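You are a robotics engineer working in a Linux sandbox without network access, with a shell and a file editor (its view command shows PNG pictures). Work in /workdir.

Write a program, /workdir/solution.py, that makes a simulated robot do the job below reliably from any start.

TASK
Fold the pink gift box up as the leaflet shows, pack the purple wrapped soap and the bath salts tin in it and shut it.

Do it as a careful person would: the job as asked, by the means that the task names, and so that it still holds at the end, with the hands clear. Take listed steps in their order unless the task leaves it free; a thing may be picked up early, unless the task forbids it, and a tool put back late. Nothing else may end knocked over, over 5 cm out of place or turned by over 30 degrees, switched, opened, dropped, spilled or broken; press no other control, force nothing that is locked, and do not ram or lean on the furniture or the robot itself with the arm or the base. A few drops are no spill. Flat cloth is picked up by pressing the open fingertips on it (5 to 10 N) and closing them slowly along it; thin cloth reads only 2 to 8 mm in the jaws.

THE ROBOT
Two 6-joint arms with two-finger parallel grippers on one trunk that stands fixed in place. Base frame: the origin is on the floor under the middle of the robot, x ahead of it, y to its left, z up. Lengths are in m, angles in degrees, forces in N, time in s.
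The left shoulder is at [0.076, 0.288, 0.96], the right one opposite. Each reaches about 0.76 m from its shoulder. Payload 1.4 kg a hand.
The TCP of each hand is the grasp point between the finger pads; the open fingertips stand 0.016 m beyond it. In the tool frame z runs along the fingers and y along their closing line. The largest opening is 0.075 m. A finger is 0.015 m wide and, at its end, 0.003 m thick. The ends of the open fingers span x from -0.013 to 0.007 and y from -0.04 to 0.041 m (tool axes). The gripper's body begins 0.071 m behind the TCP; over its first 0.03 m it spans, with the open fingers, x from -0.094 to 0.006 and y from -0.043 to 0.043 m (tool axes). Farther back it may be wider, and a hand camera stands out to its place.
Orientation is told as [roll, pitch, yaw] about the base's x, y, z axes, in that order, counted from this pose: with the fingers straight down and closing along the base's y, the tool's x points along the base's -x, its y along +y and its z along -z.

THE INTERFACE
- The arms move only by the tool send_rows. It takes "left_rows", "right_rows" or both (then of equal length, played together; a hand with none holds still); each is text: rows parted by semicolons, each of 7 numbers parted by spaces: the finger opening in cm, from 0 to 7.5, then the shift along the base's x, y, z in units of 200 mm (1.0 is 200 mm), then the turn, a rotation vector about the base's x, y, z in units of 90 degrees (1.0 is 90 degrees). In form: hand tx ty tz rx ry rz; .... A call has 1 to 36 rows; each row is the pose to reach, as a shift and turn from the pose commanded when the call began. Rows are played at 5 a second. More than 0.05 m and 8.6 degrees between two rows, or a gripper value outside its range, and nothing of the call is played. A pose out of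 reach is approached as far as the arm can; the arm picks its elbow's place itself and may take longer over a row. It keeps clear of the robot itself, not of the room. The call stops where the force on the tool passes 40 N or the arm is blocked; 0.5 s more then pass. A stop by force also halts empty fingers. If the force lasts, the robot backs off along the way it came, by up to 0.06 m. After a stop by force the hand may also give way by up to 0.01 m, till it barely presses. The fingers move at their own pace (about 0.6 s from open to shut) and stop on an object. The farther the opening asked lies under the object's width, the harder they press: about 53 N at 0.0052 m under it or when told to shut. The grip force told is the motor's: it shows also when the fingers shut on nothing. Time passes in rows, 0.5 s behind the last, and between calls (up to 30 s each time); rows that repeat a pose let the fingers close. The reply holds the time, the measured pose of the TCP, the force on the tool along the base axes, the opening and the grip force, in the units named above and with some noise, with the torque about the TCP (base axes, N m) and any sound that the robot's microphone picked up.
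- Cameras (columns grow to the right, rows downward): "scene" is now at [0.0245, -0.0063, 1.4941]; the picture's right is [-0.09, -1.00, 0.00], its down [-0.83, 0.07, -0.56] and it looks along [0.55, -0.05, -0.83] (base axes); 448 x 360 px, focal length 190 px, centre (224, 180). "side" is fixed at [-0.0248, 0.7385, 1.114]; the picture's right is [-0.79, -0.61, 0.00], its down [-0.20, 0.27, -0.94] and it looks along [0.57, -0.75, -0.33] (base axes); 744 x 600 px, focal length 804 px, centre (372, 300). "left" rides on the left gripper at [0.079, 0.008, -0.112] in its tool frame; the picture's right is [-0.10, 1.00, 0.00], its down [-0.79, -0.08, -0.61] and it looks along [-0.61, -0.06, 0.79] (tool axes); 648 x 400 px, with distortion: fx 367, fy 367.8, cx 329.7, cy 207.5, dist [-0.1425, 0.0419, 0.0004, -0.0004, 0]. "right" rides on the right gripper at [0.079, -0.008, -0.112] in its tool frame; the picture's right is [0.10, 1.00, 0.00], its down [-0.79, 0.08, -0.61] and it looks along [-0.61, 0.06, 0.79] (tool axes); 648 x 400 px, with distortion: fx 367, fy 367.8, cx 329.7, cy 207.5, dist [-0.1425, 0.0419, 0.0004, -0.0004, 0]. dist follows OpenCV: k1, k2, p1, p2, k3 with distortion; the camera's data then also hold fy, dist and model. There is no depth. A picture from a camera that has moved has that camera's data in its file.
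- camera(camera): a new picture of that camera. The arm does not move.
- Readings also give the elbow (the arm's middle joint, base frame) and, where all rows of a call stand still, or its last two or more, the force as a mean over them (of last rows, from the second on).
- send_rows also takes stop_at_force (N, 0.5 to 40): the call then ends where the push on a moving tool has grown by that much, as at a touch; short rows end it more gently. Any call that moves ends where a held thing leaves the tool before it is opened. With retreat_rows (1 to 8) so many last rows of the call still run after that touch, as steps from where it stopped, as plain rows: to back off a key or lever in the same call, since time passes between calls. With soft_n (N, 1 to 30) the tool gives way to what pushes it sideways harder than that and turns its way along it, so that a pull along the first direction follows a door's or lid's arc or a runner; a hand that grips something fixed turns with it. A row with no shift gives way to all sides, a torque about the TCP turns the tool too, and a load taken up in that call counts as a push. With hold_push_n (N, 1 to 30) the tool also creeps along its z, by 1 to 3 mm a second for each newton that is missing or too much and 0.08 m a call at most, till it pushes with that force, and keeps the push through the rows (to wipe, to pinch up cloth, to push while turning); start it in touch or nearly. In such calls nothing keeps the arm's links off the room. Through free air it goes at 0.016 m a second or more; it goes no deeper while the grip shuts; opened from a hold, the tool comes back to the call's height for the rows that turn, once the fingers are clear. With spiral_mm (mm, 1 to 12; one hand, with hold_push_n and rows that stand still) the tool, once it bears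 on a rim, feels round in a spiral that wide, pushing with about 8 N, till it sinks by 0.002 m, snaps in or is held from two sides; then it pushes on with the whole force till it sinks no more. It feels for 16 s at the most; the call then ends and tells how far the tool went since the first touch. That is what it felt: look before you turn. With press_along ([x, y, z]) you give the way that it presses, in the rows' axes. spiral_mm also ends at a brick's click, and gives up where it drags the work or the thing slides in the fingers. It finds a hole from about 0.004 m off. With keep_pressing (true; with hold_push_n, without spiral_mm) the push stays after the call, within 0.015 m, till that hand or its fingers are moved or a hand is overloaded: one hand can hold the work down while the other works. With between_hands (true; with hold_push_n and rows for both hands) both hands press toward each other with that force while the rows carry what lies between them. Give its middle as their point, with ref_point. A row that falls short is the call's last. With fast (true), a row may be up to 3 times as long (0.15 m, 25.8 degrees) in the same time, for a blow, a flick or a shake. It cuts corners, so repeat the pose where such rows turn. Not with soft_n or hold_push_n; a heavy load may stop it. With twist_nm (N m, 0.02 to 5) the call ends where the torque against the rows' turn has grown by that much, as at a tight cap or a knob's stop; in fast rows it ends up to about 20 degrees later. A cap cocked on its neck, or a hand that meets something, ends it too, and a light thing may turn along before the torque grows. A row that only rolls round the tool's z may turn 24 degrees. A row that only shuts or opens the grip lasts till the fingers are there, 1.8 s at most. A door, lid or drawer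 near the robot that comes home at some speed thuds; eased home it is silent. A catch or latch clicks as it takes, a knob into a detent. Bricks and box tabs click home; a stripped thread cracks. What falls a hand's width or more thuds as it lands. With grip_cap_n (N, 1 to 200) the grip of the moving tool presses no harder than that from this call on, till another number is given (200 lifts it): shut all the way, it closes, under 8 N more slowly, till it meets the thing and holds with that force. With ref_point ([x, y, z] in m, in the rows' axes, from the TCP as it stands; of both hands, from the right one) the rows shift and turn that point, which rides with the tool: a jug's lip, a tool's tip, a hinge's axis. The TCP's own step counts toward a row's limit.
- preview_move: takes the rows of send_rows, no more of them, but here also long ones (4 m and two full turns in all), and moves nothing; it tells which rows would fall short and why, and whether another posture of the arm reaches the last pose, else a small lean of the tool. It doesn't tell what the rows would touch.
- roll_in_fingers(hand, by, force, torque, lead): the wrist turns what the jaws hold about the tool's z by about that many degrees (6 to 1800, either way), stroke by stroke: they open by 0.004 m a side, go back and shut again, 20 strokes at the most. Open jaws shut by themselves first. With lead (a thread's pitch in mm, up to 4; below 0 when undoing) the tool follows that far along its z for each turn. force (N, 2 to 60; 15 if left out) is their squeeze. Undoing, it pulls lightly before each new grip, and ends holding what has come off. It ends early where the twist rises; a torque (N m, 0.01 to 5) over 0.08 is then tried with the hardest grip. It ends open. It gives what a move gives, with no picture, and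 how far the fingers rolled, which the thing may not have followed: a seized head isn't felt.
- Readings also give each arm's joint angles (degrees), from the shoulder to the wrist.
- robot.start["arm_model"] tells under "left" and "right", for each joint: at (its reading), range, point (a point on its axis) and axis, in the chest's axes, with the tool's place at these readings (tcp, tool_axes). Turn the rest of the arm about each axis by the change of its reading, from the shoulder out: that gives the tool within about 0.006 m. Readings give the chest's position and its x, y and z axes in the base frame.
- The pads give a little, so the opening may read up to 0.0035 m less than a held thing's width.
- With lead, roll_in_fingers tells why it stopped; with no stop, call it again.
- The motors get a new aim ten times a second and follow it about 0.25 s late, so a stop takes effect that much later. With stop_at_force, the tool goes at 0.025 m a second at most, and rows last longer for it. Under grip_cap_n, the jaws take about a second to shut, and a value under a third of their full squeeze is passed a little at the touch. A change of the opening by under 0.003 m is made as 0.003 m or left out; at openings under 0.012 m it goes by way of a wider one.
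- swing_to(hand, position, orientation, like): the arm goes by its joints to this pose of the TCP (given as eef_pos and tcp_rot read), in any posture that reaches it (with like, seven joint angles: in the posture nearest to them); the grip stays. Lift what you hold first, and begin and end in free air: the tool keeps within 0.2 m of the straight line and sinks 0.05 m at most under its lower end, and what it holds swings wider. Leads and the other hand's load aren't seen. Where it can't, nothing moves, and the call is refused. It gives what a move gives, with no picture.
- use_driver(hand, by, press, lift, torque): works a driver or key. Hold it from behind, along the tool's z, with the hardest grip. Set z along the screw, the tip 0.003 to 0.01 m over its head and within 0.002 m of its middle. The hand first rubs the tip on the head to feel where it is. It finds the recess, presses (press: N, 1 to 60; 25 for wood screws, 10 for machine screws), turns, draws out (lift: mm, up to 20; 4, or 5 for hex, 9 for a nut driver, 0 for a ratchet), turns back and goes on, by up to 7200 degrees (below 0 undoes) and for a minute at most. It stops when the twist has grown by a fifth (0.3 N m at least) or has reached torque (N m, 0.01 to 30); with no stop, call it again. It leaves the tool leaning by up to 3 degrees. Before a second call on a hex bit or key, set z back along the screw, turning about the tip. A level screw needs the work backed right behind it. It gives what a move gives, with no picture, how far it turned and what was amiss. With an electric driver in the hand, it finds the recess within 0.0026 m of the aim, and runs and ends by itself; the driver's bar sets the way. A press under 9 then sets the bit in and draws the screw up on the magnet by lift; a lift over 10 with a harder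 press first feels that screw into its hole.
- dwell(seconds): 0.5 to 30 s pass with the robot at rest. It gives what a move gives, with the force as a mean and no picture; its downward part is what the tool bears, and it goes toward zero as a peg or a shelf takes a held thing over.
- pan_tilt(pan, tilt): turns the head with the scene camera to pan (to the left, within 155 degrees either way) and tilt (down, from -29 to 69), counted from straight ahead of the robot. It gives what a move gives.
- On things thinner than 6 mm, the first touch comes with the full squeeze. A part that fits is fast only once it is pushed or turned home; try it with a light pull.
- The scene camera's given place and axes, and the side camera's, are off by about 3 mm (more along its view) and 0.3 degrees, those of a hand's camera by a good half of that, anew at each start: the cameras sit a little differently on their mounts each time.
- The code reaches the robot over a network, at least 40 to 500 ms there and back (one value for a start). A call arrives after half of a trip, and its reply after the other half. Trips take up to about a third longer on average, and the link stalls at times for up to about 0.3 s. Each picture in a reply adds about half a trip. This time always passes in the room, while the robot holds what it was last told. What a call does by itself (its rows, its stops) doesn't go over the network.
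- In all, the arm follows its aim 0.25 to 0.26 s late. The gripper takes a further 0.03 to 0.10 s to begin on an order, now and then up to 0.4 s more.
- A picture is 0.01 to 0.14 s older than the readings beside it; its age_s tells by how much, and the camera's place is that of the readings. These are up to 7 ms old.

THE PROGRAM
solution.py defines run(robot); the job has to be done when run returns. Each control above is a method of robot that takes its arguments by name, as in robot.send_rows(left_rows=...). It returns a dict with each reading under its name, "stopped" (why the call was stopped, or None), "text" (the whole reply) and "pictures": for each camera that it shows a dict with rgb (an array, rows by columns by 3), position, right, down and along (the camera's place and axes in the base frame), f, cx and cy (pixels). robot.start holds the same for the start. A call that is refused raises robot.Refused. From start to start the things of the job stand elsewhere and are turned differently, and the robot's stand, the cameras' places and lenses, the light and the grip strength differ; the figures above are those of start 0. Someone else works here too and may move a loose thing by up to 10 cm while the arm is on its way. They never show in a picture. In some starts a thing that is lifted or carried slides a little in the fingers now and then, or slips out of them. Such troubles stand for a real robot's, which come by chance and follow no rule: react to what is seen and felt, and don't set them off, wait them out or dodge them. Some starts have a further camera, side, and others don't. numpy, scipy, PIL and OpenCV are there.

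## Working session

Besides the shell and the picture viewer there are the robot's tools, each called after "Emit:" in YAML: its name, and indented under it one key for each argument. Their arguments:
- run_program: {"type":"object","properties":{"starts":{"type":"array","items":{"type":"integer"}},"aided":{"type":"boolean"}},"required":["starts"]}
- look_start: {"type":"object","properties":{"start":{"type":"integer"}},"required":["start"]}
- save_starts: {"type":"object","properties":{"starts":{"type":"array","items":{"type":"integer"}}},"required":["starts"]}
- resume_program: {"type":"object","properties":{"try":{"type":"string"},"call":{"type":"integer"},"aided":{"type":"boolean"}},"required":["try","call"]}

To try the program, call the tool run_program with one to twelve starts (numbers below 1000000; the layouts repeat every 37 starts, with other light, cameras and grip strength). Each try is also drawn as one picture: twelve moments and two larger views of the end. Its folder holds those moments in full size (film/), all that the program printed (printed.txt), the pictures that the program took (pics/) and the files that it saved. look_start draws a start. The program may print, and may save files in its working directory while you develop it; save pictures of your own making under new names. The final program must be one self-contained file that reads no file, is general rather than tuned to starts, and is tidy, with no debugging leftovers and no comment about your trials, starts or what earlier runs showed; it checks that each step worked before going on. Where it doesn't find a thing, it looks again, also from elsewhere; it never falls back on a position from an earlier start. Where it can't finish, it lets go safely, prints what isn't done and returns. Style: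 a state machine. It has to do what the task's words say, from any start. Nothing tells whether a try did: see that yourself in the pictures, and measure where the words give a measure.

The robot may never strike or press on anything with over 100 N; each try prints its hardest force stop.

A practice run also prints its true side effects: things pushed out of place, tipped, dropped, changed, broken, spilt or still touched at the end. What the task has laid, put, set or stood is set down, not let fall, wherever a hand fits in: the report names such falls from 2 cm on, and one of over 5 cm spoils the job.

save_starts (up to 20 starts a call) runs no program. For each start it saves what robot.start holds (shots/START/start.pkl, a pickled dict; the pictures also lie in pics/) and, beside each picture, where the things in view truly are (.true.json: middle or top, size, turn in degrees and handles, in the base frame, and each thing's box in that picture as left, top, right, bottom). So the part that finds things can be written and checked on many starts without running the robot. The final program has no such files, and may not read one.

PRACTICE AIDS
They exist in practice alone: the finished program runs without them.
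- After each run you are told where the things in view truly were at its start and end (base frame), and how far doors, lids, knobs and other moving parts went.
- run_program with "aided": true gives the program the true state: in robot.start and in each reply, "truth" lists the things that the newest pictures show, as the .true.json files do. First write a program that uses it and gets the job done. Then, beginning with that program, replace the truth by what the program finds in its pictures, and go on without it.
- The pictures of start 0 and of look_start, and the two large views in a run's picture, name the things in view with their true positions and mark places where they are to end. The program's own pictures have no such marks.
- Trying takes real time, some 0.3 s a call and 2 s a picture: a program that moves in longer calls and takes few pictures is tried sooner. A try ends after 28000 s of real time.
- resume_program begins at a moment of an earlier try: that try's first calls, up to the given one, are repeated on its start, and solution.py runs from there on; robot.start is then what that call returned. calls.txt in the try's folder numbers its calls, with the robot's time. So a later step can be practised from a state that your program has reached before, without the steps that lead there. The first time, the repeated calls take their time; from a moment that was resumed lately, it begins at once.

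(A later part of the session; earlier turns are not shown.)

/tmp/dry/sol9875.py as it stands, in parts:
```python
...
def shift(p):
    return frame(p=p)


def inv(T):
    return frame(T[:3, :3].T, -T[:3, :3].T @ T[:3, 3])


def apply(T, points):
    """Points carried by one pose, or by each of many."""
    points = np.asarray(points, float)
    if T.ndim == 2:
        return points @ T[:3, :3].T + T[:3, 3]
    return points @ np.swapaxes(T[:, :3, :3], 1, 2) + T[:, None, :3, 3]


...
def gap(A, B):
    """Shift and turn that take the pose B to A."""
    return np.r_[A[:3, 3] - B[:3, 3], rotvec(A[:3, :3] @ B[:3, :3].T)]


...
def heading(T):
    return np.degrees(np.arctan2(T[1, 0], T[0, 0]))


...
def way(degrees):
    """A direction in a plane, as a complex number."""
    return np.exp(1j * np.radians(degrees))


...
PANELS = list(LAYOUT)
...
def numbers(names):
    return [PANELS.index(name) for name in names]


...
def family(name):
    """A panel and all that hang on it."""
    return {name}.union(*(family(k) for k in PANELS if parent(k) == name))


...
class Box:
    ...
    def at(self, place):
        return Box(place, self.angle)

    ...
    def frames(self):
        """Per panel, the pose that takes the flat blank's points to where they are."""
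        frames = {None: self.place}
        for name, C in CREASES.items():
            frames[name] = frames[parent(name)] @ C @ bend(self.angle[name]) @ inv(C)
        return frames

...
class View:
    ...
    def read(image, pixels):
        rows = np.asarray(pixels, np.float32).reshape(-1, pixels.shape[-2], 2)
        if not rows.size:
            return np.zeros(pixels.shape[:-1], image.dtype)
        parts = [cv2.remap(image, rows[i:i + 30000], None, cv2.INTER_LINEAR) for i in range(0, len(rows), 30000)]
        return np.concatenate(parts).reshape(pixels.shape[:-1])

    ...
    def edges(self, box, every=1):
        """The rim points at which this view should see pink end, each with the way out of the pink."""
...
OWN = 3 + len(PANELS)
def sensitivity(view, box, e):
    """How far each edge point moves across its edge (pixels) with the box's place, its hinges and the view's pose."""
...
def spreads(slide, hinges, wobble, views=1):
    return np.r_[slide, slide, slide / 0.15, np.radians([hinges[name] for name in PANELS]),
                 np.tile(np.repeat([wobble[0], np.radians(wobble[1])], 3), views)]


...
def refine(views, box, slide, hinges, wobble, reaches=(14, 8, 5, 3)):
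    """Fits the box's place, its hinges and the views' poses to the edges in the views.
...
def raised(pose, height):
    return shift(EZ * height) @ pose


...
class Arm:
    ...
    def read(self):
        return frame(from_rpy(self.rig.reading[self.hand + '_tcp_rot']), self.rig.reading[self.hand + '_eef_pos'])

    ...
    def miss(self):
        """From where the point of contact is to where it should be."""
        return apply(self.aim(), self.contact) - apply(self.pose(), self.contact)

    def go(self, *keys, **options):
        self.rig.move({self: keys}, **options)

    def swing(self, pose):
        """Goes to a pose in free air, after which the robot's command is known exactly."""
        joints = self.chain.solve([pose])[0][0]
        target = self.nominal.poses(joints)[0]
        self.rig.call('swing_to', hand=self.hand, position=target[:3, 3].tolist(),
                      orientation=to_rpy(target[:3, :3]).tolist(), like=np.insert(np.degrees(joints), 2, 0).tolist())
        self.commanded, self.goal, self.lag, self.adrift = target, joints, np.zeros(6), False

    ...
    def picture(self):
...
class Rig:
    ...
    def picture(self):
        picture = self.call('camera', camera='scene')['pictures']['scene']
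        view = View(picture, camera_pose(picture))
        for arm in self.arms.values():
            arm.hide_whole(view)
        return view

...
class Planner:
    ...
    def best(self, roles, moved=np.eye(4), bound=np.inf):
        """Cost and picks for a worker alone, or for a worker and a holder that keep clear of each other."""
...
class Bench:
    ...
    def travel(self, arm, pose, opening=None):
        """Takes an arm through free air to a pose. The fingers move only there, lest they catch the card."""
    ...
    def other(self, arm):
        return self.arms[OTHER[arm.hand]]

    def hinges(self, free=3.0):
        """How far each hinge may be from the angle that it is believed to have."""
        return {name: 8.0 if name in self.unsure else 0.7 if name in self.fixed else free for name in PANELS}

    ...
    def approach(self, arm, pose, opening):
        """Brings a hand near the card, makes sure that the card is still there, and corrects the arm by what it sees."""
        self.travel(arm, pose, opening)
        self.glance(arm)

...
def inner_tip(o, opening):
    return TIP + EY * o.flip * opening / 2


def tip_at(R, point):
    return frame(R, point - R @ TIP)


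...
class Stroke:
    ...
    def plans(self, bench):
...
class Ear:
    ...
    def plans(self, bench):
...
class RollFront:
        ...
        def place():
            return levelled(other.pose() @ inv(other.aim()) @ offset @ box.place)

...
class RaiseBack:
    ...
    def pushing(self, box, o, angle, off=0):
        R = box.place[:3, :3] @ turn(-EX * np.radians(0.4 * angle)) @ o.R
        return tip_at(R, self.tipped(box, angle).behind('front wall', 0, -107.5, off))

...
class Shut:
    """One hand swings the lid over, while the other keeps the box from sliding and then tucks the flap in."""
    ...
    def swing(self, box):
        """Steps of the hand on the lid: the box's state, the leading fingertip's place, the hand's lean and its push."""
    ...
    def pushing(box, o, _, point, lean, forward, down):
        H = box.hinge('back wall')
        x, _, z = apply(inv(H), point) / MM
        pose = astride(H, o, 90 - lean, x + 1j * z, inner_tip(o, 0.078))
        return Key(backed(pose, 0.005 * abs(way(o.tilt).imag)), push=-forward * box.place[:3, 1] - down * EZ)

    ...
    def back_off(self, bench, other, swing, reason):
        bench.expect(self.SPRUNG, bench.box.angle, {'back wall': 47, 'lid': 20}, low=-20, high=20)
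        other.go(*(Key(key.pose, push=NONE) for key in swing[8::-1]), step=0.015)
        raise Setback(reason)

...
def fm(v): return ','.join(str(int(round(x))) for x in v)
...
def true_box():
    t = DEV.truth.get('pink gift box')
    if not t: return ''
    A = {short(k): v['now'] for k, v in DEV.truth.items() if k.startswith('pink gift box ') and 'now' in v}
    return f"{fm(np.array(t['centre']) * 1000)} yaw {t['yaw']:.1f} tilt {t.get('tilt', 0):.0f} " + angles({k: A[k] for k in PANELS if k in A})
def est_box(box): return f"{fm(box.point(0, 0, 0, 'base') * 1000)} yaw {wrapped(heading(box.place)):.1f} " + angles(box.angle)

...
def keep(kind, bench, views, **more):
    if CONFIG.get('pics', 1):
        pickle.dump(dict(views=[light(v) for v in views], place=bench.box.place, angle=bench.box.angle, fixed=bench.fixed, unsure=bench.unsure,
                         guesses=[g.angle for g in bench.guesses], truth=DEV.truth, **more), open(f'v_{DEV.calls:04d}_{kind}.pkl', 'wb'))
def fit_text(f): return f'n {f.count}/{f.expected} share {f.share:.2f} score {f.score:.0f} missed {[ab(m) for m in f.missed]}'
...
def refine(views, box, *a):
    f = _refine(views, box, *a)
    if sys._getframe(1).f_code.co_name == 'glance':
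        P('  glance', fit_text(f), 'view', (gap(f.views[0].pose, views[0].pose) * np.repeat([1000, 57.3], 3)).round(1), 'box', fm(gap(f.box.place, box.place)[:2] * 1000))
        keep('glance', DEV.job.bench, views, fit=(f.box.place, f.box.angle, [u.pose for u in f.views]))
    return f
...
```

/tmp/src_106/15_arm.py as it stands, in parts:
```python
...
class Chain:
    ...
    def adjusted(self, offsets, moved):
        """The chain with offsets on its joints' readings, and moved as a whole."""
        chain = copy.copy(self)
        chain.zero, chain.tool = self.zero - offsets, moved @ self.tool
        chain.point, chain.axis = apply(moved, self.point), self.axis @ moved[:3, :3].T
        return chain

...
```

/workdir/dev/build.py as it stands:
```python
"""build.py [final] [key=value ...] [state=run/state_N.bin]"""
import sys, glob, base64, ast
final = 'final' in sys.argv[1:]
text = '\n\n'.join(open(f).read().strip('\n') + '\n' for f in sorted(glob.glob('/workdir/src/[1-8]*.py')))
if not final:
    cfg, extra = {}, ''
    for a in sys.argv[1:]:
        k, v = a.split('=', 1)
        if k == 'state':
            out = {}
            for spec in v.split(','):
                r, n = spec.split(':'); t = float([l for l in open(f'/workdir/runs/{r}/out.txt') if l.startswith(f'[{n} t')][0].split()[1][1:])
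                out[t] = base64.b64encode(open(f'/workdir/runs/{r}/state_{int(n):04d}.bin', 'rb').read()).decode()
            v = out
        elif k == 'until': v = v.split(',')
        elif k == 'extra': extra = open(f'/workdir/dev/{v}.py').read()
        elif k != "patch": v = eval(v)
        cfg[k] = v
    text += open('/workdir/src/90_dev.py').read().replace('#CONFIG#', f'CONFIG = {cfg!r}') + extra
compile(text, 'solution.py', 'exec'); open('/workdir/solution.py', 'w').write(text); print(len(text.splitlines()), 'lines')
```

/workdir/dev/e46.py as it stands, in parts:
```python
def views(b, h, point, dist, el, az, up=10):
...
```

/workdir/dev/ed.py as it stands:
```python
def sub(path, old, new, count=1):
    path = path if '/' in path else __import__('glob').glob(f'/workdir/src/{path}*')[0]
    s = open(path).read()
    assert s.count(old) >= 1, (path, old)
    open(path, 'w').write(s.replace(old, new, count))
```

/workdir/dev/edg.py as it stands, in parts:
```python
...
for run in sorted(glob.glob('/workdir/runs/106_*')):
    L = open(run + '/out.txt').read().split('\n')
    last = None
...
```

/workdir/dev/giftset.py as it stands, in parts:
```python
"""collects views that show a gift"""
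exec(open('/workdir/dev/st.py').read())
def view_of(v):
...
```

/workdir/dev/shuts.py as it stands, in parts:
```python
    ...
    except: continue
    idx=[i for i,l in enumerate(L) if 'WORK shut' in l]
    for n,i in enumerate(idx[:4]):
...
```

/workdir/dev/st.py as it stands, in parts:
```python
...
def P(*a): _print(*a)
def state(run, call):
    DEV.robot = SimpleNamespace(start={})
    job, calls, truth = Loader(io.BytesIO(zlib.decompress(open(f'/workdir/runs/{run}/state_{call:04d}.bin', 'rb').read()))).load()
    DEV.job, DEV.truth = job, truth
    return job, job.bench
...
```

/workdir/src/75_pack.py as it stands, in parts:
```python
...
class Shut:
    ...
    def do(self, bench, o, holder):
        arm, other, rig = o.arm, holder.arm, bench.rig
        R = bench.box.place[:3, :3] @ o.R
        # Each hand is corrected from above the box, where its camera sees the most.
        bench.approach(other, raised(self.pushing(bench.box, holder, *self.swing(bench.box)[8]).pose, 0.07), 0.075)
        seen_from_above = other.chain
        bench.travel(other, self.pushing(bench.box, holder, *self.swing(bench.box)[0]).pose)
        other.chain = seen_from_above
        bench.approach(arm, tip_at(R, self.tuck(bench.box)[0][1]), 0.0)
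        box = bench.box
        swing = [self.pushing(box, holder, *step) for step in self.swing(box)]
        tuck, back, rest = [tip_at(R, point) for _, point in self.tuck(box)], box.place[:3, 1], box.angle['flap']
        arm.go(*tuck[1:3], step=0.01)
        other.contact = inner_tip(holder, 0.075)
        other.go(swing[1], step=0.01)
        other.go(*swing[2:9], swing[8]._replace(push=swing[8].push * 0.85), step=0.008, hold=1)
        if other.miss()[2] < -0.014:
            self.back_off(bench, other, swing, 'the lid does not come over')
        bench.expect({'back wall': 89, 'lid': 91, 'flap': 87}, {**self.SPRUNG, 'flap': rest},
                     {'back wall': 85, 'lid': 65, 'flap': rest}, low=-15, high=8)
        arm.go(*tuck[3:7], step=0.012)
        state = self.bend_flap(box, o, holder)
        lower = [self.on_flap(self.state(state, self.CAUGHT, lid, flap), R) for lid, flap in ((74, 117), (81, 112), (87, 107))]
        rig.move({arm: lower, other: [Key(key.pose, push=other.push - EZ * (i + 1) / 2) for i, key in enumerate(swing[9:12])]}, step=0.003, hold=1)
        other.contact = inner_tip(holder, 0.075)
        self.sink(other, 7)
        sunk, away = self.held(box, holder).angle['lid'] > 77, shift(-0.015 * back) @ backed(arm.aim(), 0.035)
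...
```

```bash
cd /workdir; cat dev/st.py; cat src/30_vision.py; sed -n 1,174p src/20_card.py
```

```text
"""helpers: load a saved state with the current sources"""
import glob, sys, os
text = '\n\n'.join(open(f).read() for f in sorted(glob.glob('/workdir/src/[1-9]*.py')))
exec(compile(text, 'all', 'exec'))
np.set_printoptions(precision=2, suppress=True, linewidth=200)
def P(*a): _print(*a)
def state(run, call):
    DEV.robot = SimpleNamespace(start={})
    job, calls, truth = Loader(io.BytesIO(zlib.decompress(open(f'/workdir/runs/{run}/state_{call:04d}.bin', 'rb').read()))).load()
    DEV.job, DEV.truth = job, truth
    return job, job.bench
CONFIG['save'] = 0
# ---------------------------------------------------------------- fitting the card to pictures

class View:
    """A picture freed of its lens distortion, with the pose that its camera is believed to have."""

    def __init__(self, picture, pose):
        rgb, self.pose, self.f = picture['rgb'], pose, picture['f']
        centre = np.array([picture['cx'], picture['cy']]) - 0.5
        lens = np.array([[self.f, 0, centre[0]], [0, picture.get('fy', self.f), centre[1]], [0, 0, 1]])
        border = np.array([48, 24]) * ('dist' in picture)
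        self.centre, self.size = centre + border, np.array(rgb.shape[1::-1]) + 2 * border
        plain = np.array([[self.f, 0, self.centre[0]], [0, self.f, self.centre[1]], [0, 0, 1]])
        maps = cv2.initUndistortRectifyMap(lens, np.array(picture.get('dist', np.zeros(5)), float), None, plain,
                                           tuple(map(int, self.size)), cv2.CV_32FC1)
        self.rgb = cv2.remap(rgb, *maps, cv2.INTER_LINEAR, borderMode=cv2.BORDER_REPLICATE)
        self.clear = cv2.remap(np.pad(np.ones(np.subtract(rgb.shape[:2], 6), np.uint8), 3), *maps, cv2.INTER_NEAREST)
        r, g, b = self.colours(0.7)
        # Where the light burns the card out it is white, not pink.
        white, dark, purple = np.maximum(b - 205, 0), np.maximum(60 - r, 0), np.maximum(b - r - 20, 0)
        self.pink = np.clip(r + b - 2 * g + 0.8 * white - 0.5 * dark - 6 * purple, -25, 70)

    def colours(self, blur):
        return cv2.split(cv2.GaussianBlur(self.rgb.astype(np.float32), (0, 0), blur))

    def project(self, points):
        """Pixels and depths."""
        p = apply(inv(self.pose), points)
        return p[..., :2] / np.maximum(p[..., 2:], 0.01) * self.f + self.centre, p[..., 2]

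    def rays(self, pixels):
        return np.c_[(pixels - self.centre) / self.f, np.ones(len(pixels))] @ self.pose[:3, :3].T

    def on_level(self, pixels, z):
        rays = self.rays(pixels)
        return self.pose[:3, 3] + rays * ((z - self.pose[2, 3]) / np.minimum(rays[:, 2:], -1e-3))

    @staticmethod
    def read(image, pixels):
        rows = np.asarray(pixels, np.float32).reshape(-1, pixels.shape[-2], 2)
        if not rows.size:
            return np.zeros(pixels.shape[:-1], image.dtype)
        parts = [cv2.remap(image, rows[i:i + 30000], None, cv2.INTER_LINEAR) for i in range(0, len(rows), 30000)]
        return np.concatenate(parts).reshape(pixels.shape[:-1])

    def hide(self, points, margin=5):
        """Leaves out the part of the picture that a convex thing with these points covers."""
        pixels, depth = self.project(points)
        if (depth > 0.02).sum() > 2:
            hull = cv2.convexHull(np.clip(pixels[depth > 0.02], -3000, 3000).astype(np.int32))
            cv2.fillConvexPoly(self.clear, hull, 0)
            cv2.polylines(self.clear, [hull], True, 0, 2 * margin)

    def edges(self, box, every=1):
        """The rim points at which this view should see pink end, each with the way out of the pink."""
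        eye, R = self.pose[:3, 3], box.stack[RIM.panel[::every], :3, :3]
        up, out = np.r_[R[:, :, 2], -R[:, :, 2]], np.tile(np.einsum('nij,nj->ni', R, RIM.out[::every]), (2, 1))
        points = np.tile(box.rim[::every], (2, 1)) + up * HALF_CARD * MM
        pixels, depth = self.project(points)
        facing = np.maximum(np.sum(up * (eye - points), 1), np.sum(out * (eye - points), 1)) > 0
        i = np.flatnonzero(facing & (depth > 0.04) & (self.read(self.clear, pixels) > 0))
        along = self.project(points[i] + MM * np.cross(up[i], out[i]))[0] - pixels[i]
        scale = np.linalg.norm(along, axis=1) + 1e-9
        across = along[:, ::-1] * [1, -1] / scale[:, None]
        # An edge needs some pixels of other colour beside it. Often a wing shows no more than its cut face before the lid.
        panel = np.tile(RIM.panel[::every], 2)
        wide = np.where(np.isin(panel[i], numbers(WINGS)), 2.5, 6)[:, None]
        near, pink = (v.reshape(4, -1) for v in box.cast(eye, self.rays(np.vstack([pixels[i] + d * across for d in (-1, 1, -wide, wide)]))))
        keep = (pink[0] != pink[1]) & (pink[2] != pink[3]) & (near[:2].max(0) * (depth[i] - 0.004) < 1) & (scale * depth[i] > 0.25 * MM * self.f)
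        i, across = i[keep], (across * np.where(pink[:1].T, 1, -1))[keep]
        return SimpleNamespace(point=points[i], pixel=pixels[i], depth=depth[i], across=across, panel=panel[i],
                               length=np.tile(RIM.length[::every], 2)[i] * scale[keep] * every / MM)

    def steps(self, edges, reach):
        """Offsets across the edges, and by how much the pink drops at each."""
        offsets = np.arange(-reach - 1.5, reach + 1.51, 0.5)
        line = edges.pixel[:, None] + offsets[:, None] * edges.across[:, None]
        along = edges.across[:, None, ::-1] * [1, -1]
        pink = np.mean([self.read(self.pink, line + t * along) for t in (-4, -2, 0, 2, 4)], 0)
        seen = self.read(self.clear, line)
        drop = (pink[:, :-6] + pink[:, 1:-5] - pink[:, 5:-1] - pink[:, 6:]) / 2
        return offsets[3:-3], drop * seen[:, :-6] * seen[:, 6:]

    def odds(self):
        """From -1 where there is no card to 1 where there is."""
        return np.clip((cv2.GaussianBlur(self.pink, (0, 0), 1.2) - 17) / 12, -1, 1) * self.clear

    def agreement(self, box, every=2):
        """Pixels of the card's edges that the picture bears out, less those that it does not, plus pink covered."""
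        edges = self.edges(box, every)
        offsets, drop = self.steps(edges, 2.5)
        found = (np.minimum(drop / 28, 1) * (1 - (offsets / 4) ** 2)).max(1, initial=0)
        grid = np.mgrid[4:self.size[0]:8, 4:self.size[1]:8].reshape(2, -1).T
        grid = grid[self.clear[grid[:, 1], grid[:, 0]] > 0]
        pink = box.cast(self.pose[:3, 3], self.rays(grid))[1]
        return edges.length @ (found - 0.4) + 2.5 * self.odds[grid[pink, 1], grid[pink, 0]].sum()


def search(views, images, points, weights, place, reach, swing, step=0.012, turn_step=8.0):
    """The place near a given one at which the weighted points gather the most of the images."""
    x, y, yaw = *place[:2, 3], heading(place)
    for _ in range(3):
        xs, ys, yaws = (c + np.arange(-np.ceil(r / s), np.ceil(r / s) + 1) * s for c, r, s in (
            (x, np.ravel(reach)[0], step), (y, np.ravel(reach)[-1], step), (yaw, swing, turn_step)))
        spots = np.array([(a, b, 0) for a in xs for b in ys])[:, None]
        scores = np.array([sum(view.read(image, view.project(apply(lying(0, 0, a, place[2, 3]), points) + spots)[0])
                               for view, image in zip(views, images)) @ weights for a in yaws])
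        i, j = np.unravel_index(scores.argmax(), scores.shape)
        x, y, yaw = *spots[j, 0, :2], yaws[i]
        reach, swing, step, turn_step = step, min(swing, turn_step), step / 3, turn_step / 3
    return lying(x, y, yaw, place[2, 3]), scores.max() / np.abs(weights).sum()


def relocate(views, box, reach, swing, steps=(0.01, 6), skip=()):
    """Finds the box, folded as it is, after it has moved."""
    keep = ~np.isin(RIM.panel, numbers(skip))
    inward = np.einsum('nij,nj->ni', box.stack[RIM.panel, :3, :3], RIM.out) * 0.004
    points = apply(inv(box.place), (box.rim - inward)[keep])[::4]
    images = [np.minimum(view.odds, 2 * view.odds) for view in views]
    return box.at(search(views, images, points, np.ones(len(points)), box.place, reach, swing, *steps)[0])


OWN = 3 + len(PANELS)


def sensitivity(view, box, e):
    """How far each edge point moves across its edge (pixels) with the box's place, its hinges and the view's pose."""
    H = np.array([box.hinge(name) for name in PANELS])
    slope = np.c_[e.across * view.f, -np.sum(e.across * (e.pixel - view.centre), 1)] / e.depth[:, None] @ view.pose[:3, :3].T
    moments = np.cross(e.point[:, None] - H[:, :3, 3], slope[:, None])
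    return np.c_[slope[:, :2], np.cross(e.point - box.place[:3, 3], slope)[:, 2],
                 -np.einsum('nki,ki->nk', moments, H[:, :3, 1]) * CARRIES[e.panel],
                 -slope, -np.cross(e.point - view.pose[:3, 3], slope)]


def spreads(slide, hinges, wobble, views=1):
    return np.r_[slide, slide, slide / 0.15, np.radians([hinges[name] for name in PANELS]),
                 np.tile(np.repeat([wobble[0], np.radians(wobble[1])], 3), views)]


def foreseen(view, box, wobble):
    """The information that a view would give on the box's place and hinges, and its number of edge points."""
    J = sensitivity(view, box, view.edges(box, 2))
    N = J.T @ J + np.diag(spreads(np.inf, dict.fromkeys(PANELS, np.inf), wobble) ** -2.0)
    return N[:OWN, :OWN] - N[:OWN, OWN:] @ np.linalg.solve(N[OWN:, OWN:], N[OWN:, :OWN]), 2 * len(J)


def refine(views, box, slide, hinges, wobble, reaches=(14, 8, 5, 3)):
    """Fits the box's place, its hinges and the views' poses to the edges in the views.

    slide (m), hinges (degrees per panel) and wobble (m and degrees) say how far these may be off. The result
    holds the box, corrected copies of the views, how many edge points were found and which panels were not.
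    """
    views, spread = [copy.copy(view) for view in views], spreads(slide, hinges, wobble, len(views))
    prior, total = np.diag(spread ** -2.0), np.zeros(len(spread))
    for reach in reaches:
        rows, drops, panels = [], [], []
        for v, view in enumerate(views):
            e = view.edges(box)
            offsets, drop = view.steps(e, reach)
            J = np.zeros((len(drop), len(spread)))
            J[:, np.r_[:OWN, OWN + 6 * v:OWN + 6 * v + 6]] = sensitivity(view, box, e)
            rows.append(J), drops.append(drop), panels.append(e.panel)
        J, drop, panels, step = np.vstack(rows), np.vstack(drops), np.concatenate(panels), np.zeros(len(spread))
        peak = np.pad((drop[:, 1:-1] >= drop[:, :-2]) & (drop[:, 1:-1] > drop[:, 2:]), ((0, 0), (1, 1)))
        strength, each = peak * np.clip(drop / 25 - 0.25, 0, 1), np.arange(len(drop))
        for window in np.geomspace(reach, max(0.8, reach / 4), 6):
            match = strength / (1 + ((offsets - (J @ step)[:, None]) / window) ** 2) ** 2
            j = np.clip(match.argmax(1), 1, len(offsets) - 2)
            a, b, c = (drop[each, j + d] for d in (-1, 0, 1))
            target = offsets[j] + 0.5 * np.clip(0.5 * (a - c) / np.minimum(a - 2 * b + c, -1e-6), -1, 1)
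            weighted = J.T * match[each, j] / (1.5 * window) ** 2
            normal = weighted @ J + prior
            step = np.linalg.solve(normal, weighted @ target - prior @ total)
        total += step
        box = Box(lying(*box.place[:2, 3] + step[:2], heading(box.place) + np.degrees(step[2])),
                  {name: box.angle[name] + d for name, d in zip(PANELS, np.degrees(step[3:OWN]))})
        for view, d in zip(views, step[OWN:].reshape(-1, 6)):
            view.pose = shift(d[:3]) @ about(view.pose[:3, 3], d[3:]) @ view.pose
    found, covariance = (strength[each, j] > 0.2) & (np.abs(target - J @ step) < 1.5), np.linalg.inv(normal)
    hits, tries = np.bincount(panels, found, len(PANELS)), np.bincount(panels, minlength=len(PANELS))
    return SimpleNamespace(box=box, views=views, count=found.sum(), expected=len(found), covariance=covariance,
                           share=found.sum() / max(len(found), 1), score=sum(view.agreement(box) for view in views),
                           doubt=dict(zip(PANELS, np.degrees(np.sqrt(np.diag(covariance)[3:OWN])))),
                           missed=[name for name, hit, n in zip(PANELS, hits, tries) if hit < 0.45 * n - 3])


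def scan(views, box, name, low, high):
    """The box with one hinge at the angle that agrees best with the views."""
    trials = [box.bent({name: angle}) for angle in np.arange(low, high + 1, 3.0)]
    return max(trials, key=lambda trial: sum(view.agreement(trial) for view in views))


# ---------------------------------------------------------------- the card

def mirrored(points):
    return [(-x, y) for x, y in reversed(points)]


def both_halves(points):
    return points + mirrored(points)


def layout():
    """Per panel: parent, a point of its crease, the way out from there and its outline, in the flat blank.

    The origin is the middle of the base; the lid lies toward +y. The base and the back wall both turn
    on their common crease, which always rests on the table.
    """
    panels = {
        'base': (None, (0, 71.5), (0, -1), both_halves([(81.5, -71.5), (81.5, 71.5)])),
        'front wall': ('base', (0, -71.5), (0, -1), both_halves([(81.5, -122.6), (81.5, -71.5)])),
        'wall top': ('front wall', (0, -122.6), (0, -1), both_halves([(78, -129.3), (78.5, -122.6)])),
        'inner wall': ('wall top', (0, -129.3), (0, -1), both_halves([(76, -178.5), (78, -129.3)])),
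        'back wall': (None, (0, 71.5), (0, 1), both_halves([(81, 71.5), (81, 122.7)])),
        'lid': ('back wall', (0, 122.7), (0, 1), both_halves([(77.1, 122.7), (77.1, 255.6)])),
        'flap': ('lid', (0, 255.6), (0, 1), both_halves([(72, 255.6), (61, 298)]))}
    for name, sign in (('right', 1), ('left', -1)):
        own, side = list if sign > 0 else mirrored, name + ' side'
        panels[side] = ('base', (81.5 * sign, 0), (sign, 0),
                        own([(81.5, -68.2), (132.7, -68.2), (132.7, 68.2), (81.5, 68.2)]))
        panels[name + ' front ear'] = (side, (107.8 * sign, -68.2), (0, -1), own(
            [(84.3, -68.2), (84.3, -126.5), (121, -126.5), (131.3, -106.5), (131.3, -68.2)]))
        panels[name + ' back ear'] = (side, (107.8 * sign, 68.2), (0, 1), own(
            [(131.3, 68.2), (131.3, 106), (121, 126.5), (84.3, 126.5), (84.3, 68.2)]))
        panels[name + ' wing'] = ('lid', (77.1 * sign, 205), (sign, 0), own(
            [(77.1, 128.5), (86, 131), (100, 144), (120.5, 176), (120.5, 233), (77.1, 248)]))
    return panels


LAYOUT = layout()
PANELS = list(LAYOUT)
SIDES = ('left side', 'right side')
FRONT_EARS = ('left front ear', 'right front ear')
BACK_EARS = ('left back ear', 'right back ear')
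FRONT = ('front wall', 'wall top', 'inner wall')
WINGS = ('left wing', 'right wing')
HALF_CARD = 1.5


def parent(name):
    return LAYOUT[name][0]


def numbers(names):
    return [PANELS.index(name) for name in names]


def opposite(side):
    return SIDES[1 - SIDES.index(side)]


def family(name):
    """A panel and all that hang on it."""
    return {name}.union(*(family(k) for k in PANELS if parent(k) == name))


def crease(name):
    """Frame of a crease in the flat blank: x outward, y along the crease, z up."""
    _, point, out, _ = LAYOUT[name]
    out = np.r_[out, 0.0]
    return frame(np.array([out, np.cross(EZ, out), EZ]).T, np.r_[point, 0] * MM)


def bend(degrees):
    return frame(turn(-EY * np.radians(degrees)))


CREASES = {name: crease(name) for name in PANELS}
CARRIES = np.array([[k in family(j) for j in PANELS] for k in PANELS])


def card_shape():
    """Points along the panels' rims, and the planes that bound each panel as a solid."""
    rim = SimpleNamespace(point=[], out=[], panel=[], length=[])
    planes, is_cut = np.zeros((len(PANELS), 8, 4)), np.zeros((len(PANELS), 8), bool)
    for k, name in enumerate(PANELS):
        corners = np.c_[LAYOUT[name][3], np.zeros(len(LAYOUT[name][3]))] * MM
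        creases = [inv(CREASES[j]) for j in PANELS if j == name or parent(j) == name]
        planes[k], planes[k, 1] = (0, 0, 1, HALF_CARD * MM), (0, 0, -1, HALF_CARD * MM)
        for i, (a, b) in enumerate(zip(corners, np.roll(corners, -1, 0))):
            length, out = np.linalg.norm(b - a), np.cross(unit(b - a), EZ)
            planes[k, 2 + i] = np.r_[out, out @ a]
            is_cut[k, 2 + i] = all(np.abs(apply(C, [a, b])[:, 0]).max() > 0.1 * MM for C in creases)
            count = max(1, round(length / 0.007))
            for t in (np.arange(count) + 0.5) / count:
                for values, value in zip(vars(rim).values(), (a + (b - a) * t, out, k, length / count)):
                    values.append(value)
    return SimpleNamespace(**{k: np.array(v) for k, v in vars(rim).items()}), planes, is_cut


RIM, PLANES, IS_CUT = card_shape()


class Box:
    """Where the card lies on the table, and the angles of its hinges."""

    def __init__(self, place, angle=None):
        self.place, self.angle = place, angle or dict.fromkeys(PANELS, 0.0)

    def at(self, place):
        return Box(place, self.angle)

    def bent(self, angles):
        return Box(self.place, {**self.angle, **angles})

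    def rocked(self, share):
        """The box rocked on its back crease: it stands on its base at 0, and lies on its back wall at 1."""
        fold = self.angle['base'] + self.angle['back wall']
        return self.bent({'base': fold * share, 'back wall': fold * (1 - share)})

    def rockings(self):
        """The other ways in which the box may have come to rest."""
        states = map(self.rocked, (0, 1, 0.35, 0.65))
        return [state for state in states if abs(state.angle['base'] - self.angle['base']) > 6]

    def propped(self):
        """Whether the box leans on something, with neither its base nor its back wall on the table."""
        return min(self.angle['base'], self.angle['back wall']) > 7

    def frames(self):
        """Per panel, the pose that takes the flat blank's points to where they are."""
        frames = {None: self.place}
        for name, C in CREASES.items():
            frames[name] = frames[parent(name)] @ C @ bend(self.angle[name]) @ inv(C)
        return frames

    def stack(self):
        return np.array([self.frames[name] for name in PANELS])

    def rim(self):
        T = self.stack[RIM.panel]
        return np.einsum('nij,nj->ni', T[:, :3, :3], RIM.point) + T[:, :3, 3]

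    def hinge(self, name):
        return self.frames[parent(name)] @ CREASES[name]

    def point(self, x, y, z, name=None):
        return apply(self.frames[name], np.array([x, y, z]) * MM)

    def behind(self, name, x, y, off=0):
        """Middle of the shut fingertips when they stand off mm from a panel's outer face."""
        return self.point(x, y, -4.5 - off, name)

    def block(self, name):
        outline = np.array(LAYOUT[name][3])
        return Block(self.frames[name], np.r_[outline.min(0), -HALF_CARD] * MM, np.r_[outline.max(0), HALF_CARD] * MM)

    def cast(self, eye, rays):
        """Per ray: the inverse of its length to the card (0 for a miss), and whether it meets a pink face."""
        normals = np.einsum('kij,kpj->kpi', self.stack[:, :3, :3], PLANES[..., :3])
        height = PLANES[..., 3] + np.einsum('kpi,ki->kp', normals, self.stack[:, :3, 3] - eye)
        slopes = (normals / (height + 1e-9)[..., None]).astype(np.float32)
        rays = np.ascontiguousarray(rays.T, np.float32)
        near, pink = np.zeros(rays.shape[1], np.float32), np.zeros(rays.shape[1], bool)
        for slope, facing, cut in zip(slopes, height < 0, IS_CUT):
            s = slope @ rays
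            enter = s[facing].min(0, initial=1e3)
            hit = (enter > s[~facing].max(0, initial=0)) & (enter > near)
            near[hit] = enter[hit]
            pink[hit] = s[facing & cut][:, hit].min(0, initial=2e3) > enter[hit]
        return near, pink
```

```bash
cd /workdir; cat > /tmp/q1.py <<'E'
exec(open('/workdir/dev/st.py').read())
import re
for d in sorted(glob.glob('runs/108_*')):
    L = [l for l in open(d + '/out.txt') if 'WORK shut' in l]
    call = int(L[0][1:].split()[0])
    job, b = state(d[5:], call)
    sh = Shut()
    cost, picks = b.planner.best(sh.plans(b)[0])
    o, h = picks
    box = b.box
    sw = [sh.pushing(box, h, *s) for s in sh.swing(box)]
    st = sh.state(box, 90, 58)
    out = []
    R = box.place[:3, :3] @ o.R
    tuck = [tip_at(R, p) for _, p in sh.tuck(box)]
    for arm, pose, op in ((h.arm, sw[8].pose, 0.075), (o.arm, tuck[2], 0), (o.arm, tuck[6], 0)):
        v = copy.copy(arm.sight); v.pose = pose @ arm.lens
        e = v.edges(st)
        J = sensitivity(v, st, e)
        hin = b.hinges(1.5); hin['lid'] = 10; hin['flap'] = 3
        N = J.T @ J + np.diag(spreads(0.002, hin, (0.006, 1.0)) ** -2.0)
        C = np.linalg.inv(N); i, j = 3 + PANELS.index('lid'), 3 + PANELS.index('back wall')
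        out.append(f"n{len(J)} lid{np.sum(np.isin(e.panel, numbers(family('lid'))))} dT {np.degrees(np.sqrt(C[i,i] + C[j,j] + 2*C[i,j])):.1f} dv {fm(np.sqrt(np.diag(C)[OWN:OWN+3]) * 1000)}")
    P(d[9:], h.arm.hand, h.flip, h.tilt, round(heading(box.place)), ' | '.join(out))
E
export OMP_NUM_THREADS=1 OPENBLAS_NUM_THREADS=1; python3 /tmp/q1.py; grep -h "WORK shut" runs/108_*/out.txt | cut -c1-110
```

```text
start1 right 1 0 175 n62 lid48 dT 1.1 dv 3,3,2 | n23 lid23 dT 2.0 dv 3,3,4 | n47 lid47 dT 0.9 dv 2,3,2
start13 right 1 0 178 n64 lid50 dT 1.0 dv 3,3,1 | n23 lid23 dT 2.0 dv 3,3,4 | n48 lid48 dT 0.9 dv 2,3,2
start18 left -1 -15 21 n51 lid36 dT 0.9 dv 2,3,2 | n22 lid22 dT 2.0 dv 3,3,4 | n51 lid51 dT 0.9 dv 2,3,2
start21 left -1 -15 29 n49 lid35 dT 0.9 dv 2,3,2 | n81 lid56 dT 0.6 dv 3,2,2 | n46 lid26 dT 0.8 dv 3,3,3
start26 right 1 0 -163 n58 lid44 dT 1.3 dv 3,3,2 | n74 lid45 dT 0.7 dv 2,3,2 | n29 lid9 dT 0.8 dv 5,3,5
start28 right 1 0 159 n61 lid47 dT 1.2 dv 3,3,2 | n92 lid64 dT 0.5 dv 3,2,2 | n47 lid26 dT 0.7 dv 3,3,2
start40 right 1 0 175 n63 lid49 dT 0.8 dv 2,3,1 | n25 lid25 dT 1.2 dv 2,3,3 | n50 lid50 dT 0.9 dv 2,3,2
start45 left -1 0 2 n65 lid51 dT 0.8 dv 2,3,1 | n83 lid51 dT 0.6 dv 2,2,2 | n30 lid9 dT 0.8 dv 4,3,4
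start48 right 1 0 177 n62 lid48 dT 1.0 dv 3,3,1 | n77 lid49 dT 0.7 dv 2,2,2 | n30 lid9 dT 0.8 dv 4,3,4
start57 right 1 0 143 n64 lid49 dT 1.2 dv 3,3,2 | n37 lid25 dT 1.0 dv 2,2,3 | n53 lid40 dT 0.9 dv 3,3,3
start61 left -1 -15 27 n50 lid35 dT 0.9 dv 2,3,2 | n22 lid22 dT 2.0 dv 3,3,4 | n48 lid48 dT 0.9 dv 3,3,2
start9 right 1 15 158 n53 lid39 dT 0.9 dv 2,3,2 | n24 lid24 dT 2.0 dv 3,3,4 | n47 lid47 dT 0.9 dv 2,3,2
[620 t2130 c246] == WORK shut the lid left cost=0.14 | right flip=1 tilt=0 y=0 cost=0.03
[653 t2227 c252] == WORK shut the lid left cost=0.14 | right flip=1 tilt=-15 y=0 cost=0.43
[661 t2262 c256] == WORK shut the lid left cost=0.14 | right flip=1 tilt=-15 y=0 cost=0.43
[699 t2379 c266] == WORK shut the lid left cost=0.14 | right flip=1 tilt=0 y=0 cost=0.03
[576 t1812 c182] == WORK shut the lid left cost=0.14 | right flip=1 tilt=0 y=0 cost=0.04
[527 t1784 c266] == WORK shut the lid right cost=0.14 | left flip=-1 tilt=-15 y=0 cost=0.16
[516 t1686 c265] == WORK shut the lid right cost=0.19 | left flip=-1 tilt=-15 y=0 cost=0.18
[616 t2012 c273] == WORK shut the lid left cost=0.16 | right flip=1 tilt=0 y=0 cost=0.10
[629 t1978 c236] == WORK shut the lid left cost=0.17 | right flip=1 tilt=0 y=0 cost=0.02
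[663 t2065 c241] == WORK shut the lid left cost=0.17 | right flip=1 tilt=-15 y=0 cost=0.16
[673 t2103 c246] == WORK shut the lid left cost=0.17 | right flip=1 tilt=-15 y=0 cost=0.19
[711 t2196 c268] == WORK shut the lid left cost=0.17 | right flip=1 tilt=-15 y=0 cost=0.15
[717 t2229 c270] == WORK shut the lid left cost=0.17 | right flip=1 tilt=-15 y=0 cost=0.17
[725 t2258 c272] == WORK shut the lid left cost=0.17 | right flip=1 tilt=-15 y=0 cost=0.17
[746 t2335 c277] == WORK shut the lid left cost=0.17 | right flip=1 tilt=-15 y=0 cost=0.17
[776 t2436 c316] == WORK shut the lid left cost=0.18 | right flip=1 tilt=-30 y=0 cost=0.93
[831 t2668 c382] == WORK shut the lid left cost=0.18 | right flip=1 tilt=-15 y=0 cost=0.22
[561 t1726 c198] == WORK shut the lid left cost=0.14 | right flip=1 tilt=0 y=0 cost=0.03
[630 t2034 c297] == WORK shut the lid right cost=0.17 | left flip=-1 tilt=0 y=0 cost=0.01
[576 t1965 c197] == WORK shut the lid left cost=0.16 | right flip=1 tilt=0 y=0 cost=0.00
[633 t2021 c201] == WORK shut the lid left cost=0.34 | right flip=1 tilt=0 y=0 cost=0.01
[623 t2164 c359] == WORK shut the lid right cost=0.15 | left flip=-1 tilt=-15 y=0 cost=0.17
[627 t1967 c243] == WORK shut the lid left cost=0.15 | right flip=1 tilt=15 y=0 cost=0.19
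```

```bash
cd /workdir; cp -r src /tmp/src_108; cat > /tmp/e1.py <<'E'
exec(open('/workdir/dev/ed.py').read())
sub('75', '''    @staticmethod
    def on_flap(state, R):''', '''    def is_over(self, bench, box, holder):
        """Looks whether the lid is over far enough. If not, the holder is corrected so that its fingertip is on the lid as seen."""
        arm, view = holder.arm, holder.arm.picture()
        fits = [refine([view], self.state(box, 90, lid), 0.001, {**bench.hinges(1.5), 'lid': 6}, (0.006, 1)) for lid in (62, 54, 46)]
        fit = max(fits, key=lambda fit: fit.score)
        lid = fit.box.at(box.place).frames['lid']
        off = apply(inv(lid) @ arm.pose(), inner_tip(holder, 0.078))[2] + 0.0015 + 0.007 * abs(way(holder.tilt).imag)
        P('LID', fit_text(fit), est_box(fit.box), 'off', round(off * 1000, 1), 'view', (gap(fit.views[0].pose, view.pose) * np.repeat([1000, 57.3], 3)).round(1), 'true', true_box())
        keep('lid', bench, [view], fit=(fit.box.place, fit.box.angle, [u.pose for u in fit.views]))
        if fit.count < 30 or fit.share < 0.6 or off < 0.004:
            return True
        arm.chain = arm.chain.adjusted(0, shift(-lid[:3, 2] * min(off, 0.012)))
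        return False

    @staticmethod
    def on_flap(state, R):''')
sub('75', '''        # Each hand is corrected from above the box, where its camera sees the most.
        bench.approach(other, raised(self.pushing(bench.box, holder, *self.swing(bench.box)[8]).pose, 0.07), 0.075)
        seen_from_above = other.chain
        bench.travel(other, self.pushing(bench.box, holder, *self.swing(bench.box)[0]).pose)
        other.chain = seen_from_above
''', '''        # Unless the lid is in the way, each hand is corrected from above the box, where its camera sees the most.
        first, over = (self.pushing(bench.box, holder, *self.swing(bench.box)[i]).pose for i in (0, 8))
        bench.approach(other, raised(over, 0.07) if bench.box.angle['back wall'] + bench.box.angle['lid'] < 52 else first, 0.075)
        corrected = other.chain
        bench.travel(other, self.pushing(bench.box, holder, *self.swing(bench.box)[0]).pose)
        other.chain = corrected
''')
sub('75', '''        other.go(*swing[2:9], swing[8]._replace(push=swing[8].push * 0.85), step=0.008, hold=1)
        if other.miss()[2] < -0.014:
            self.back_off(bench, other, swing, 'the lid does not come over')
''', '''        other.go(*swing[2:8], step=0.008)
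        for _ in range(3):
            other.go(swing[8], swing[8]._replace(push=swing[8].push * 0.85), step=0.008, hold=1)
            if other.miss()[2] < -0.014:
                self.back_off(bench, other, swing, 'the lid does not come over')
            if self.is_over(bench, box, holder):
                break
''')
E
python3 /tmp/e1.py; sed -n 1,134p src/15_arm.py | grep -n "def adjusted" -A12; python3 dev/build.py moves=2 time=250 state=108_start28:629
```

```text
52:    def adjusted(self, offsets, moved):
53-        """The chain with offsets on its joints' readings, and moved as a whole."""
54-        chain = copy.copy(self)
55-        chain.zero, chain.tool = self.zero - offsets, moved @ self.tool
56-        chain.point, chain.axis = apply(moved, self.point), self.axis @ moved[:3, :3].T
57-        return chain
58-
59-    def links(self, joints):
60-        """For many postures, how each link has moved from where the model has it."""
61-        T, links = np.eye(4), []
62-        for point, axis, angle in zip(self.point, self.axis, (np.atleast_2d(joints) - self.zero).T[..., None, None]):
63-            K, M = np.cross(np.eye(3), axis), np.tile(np.eye(4), (len(angle), 1, 1))
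64-            M[:, :3, :3] += np.sin(angle) * K + (1 - np.cos(angle)) * (K @ K)
2717 lines
```

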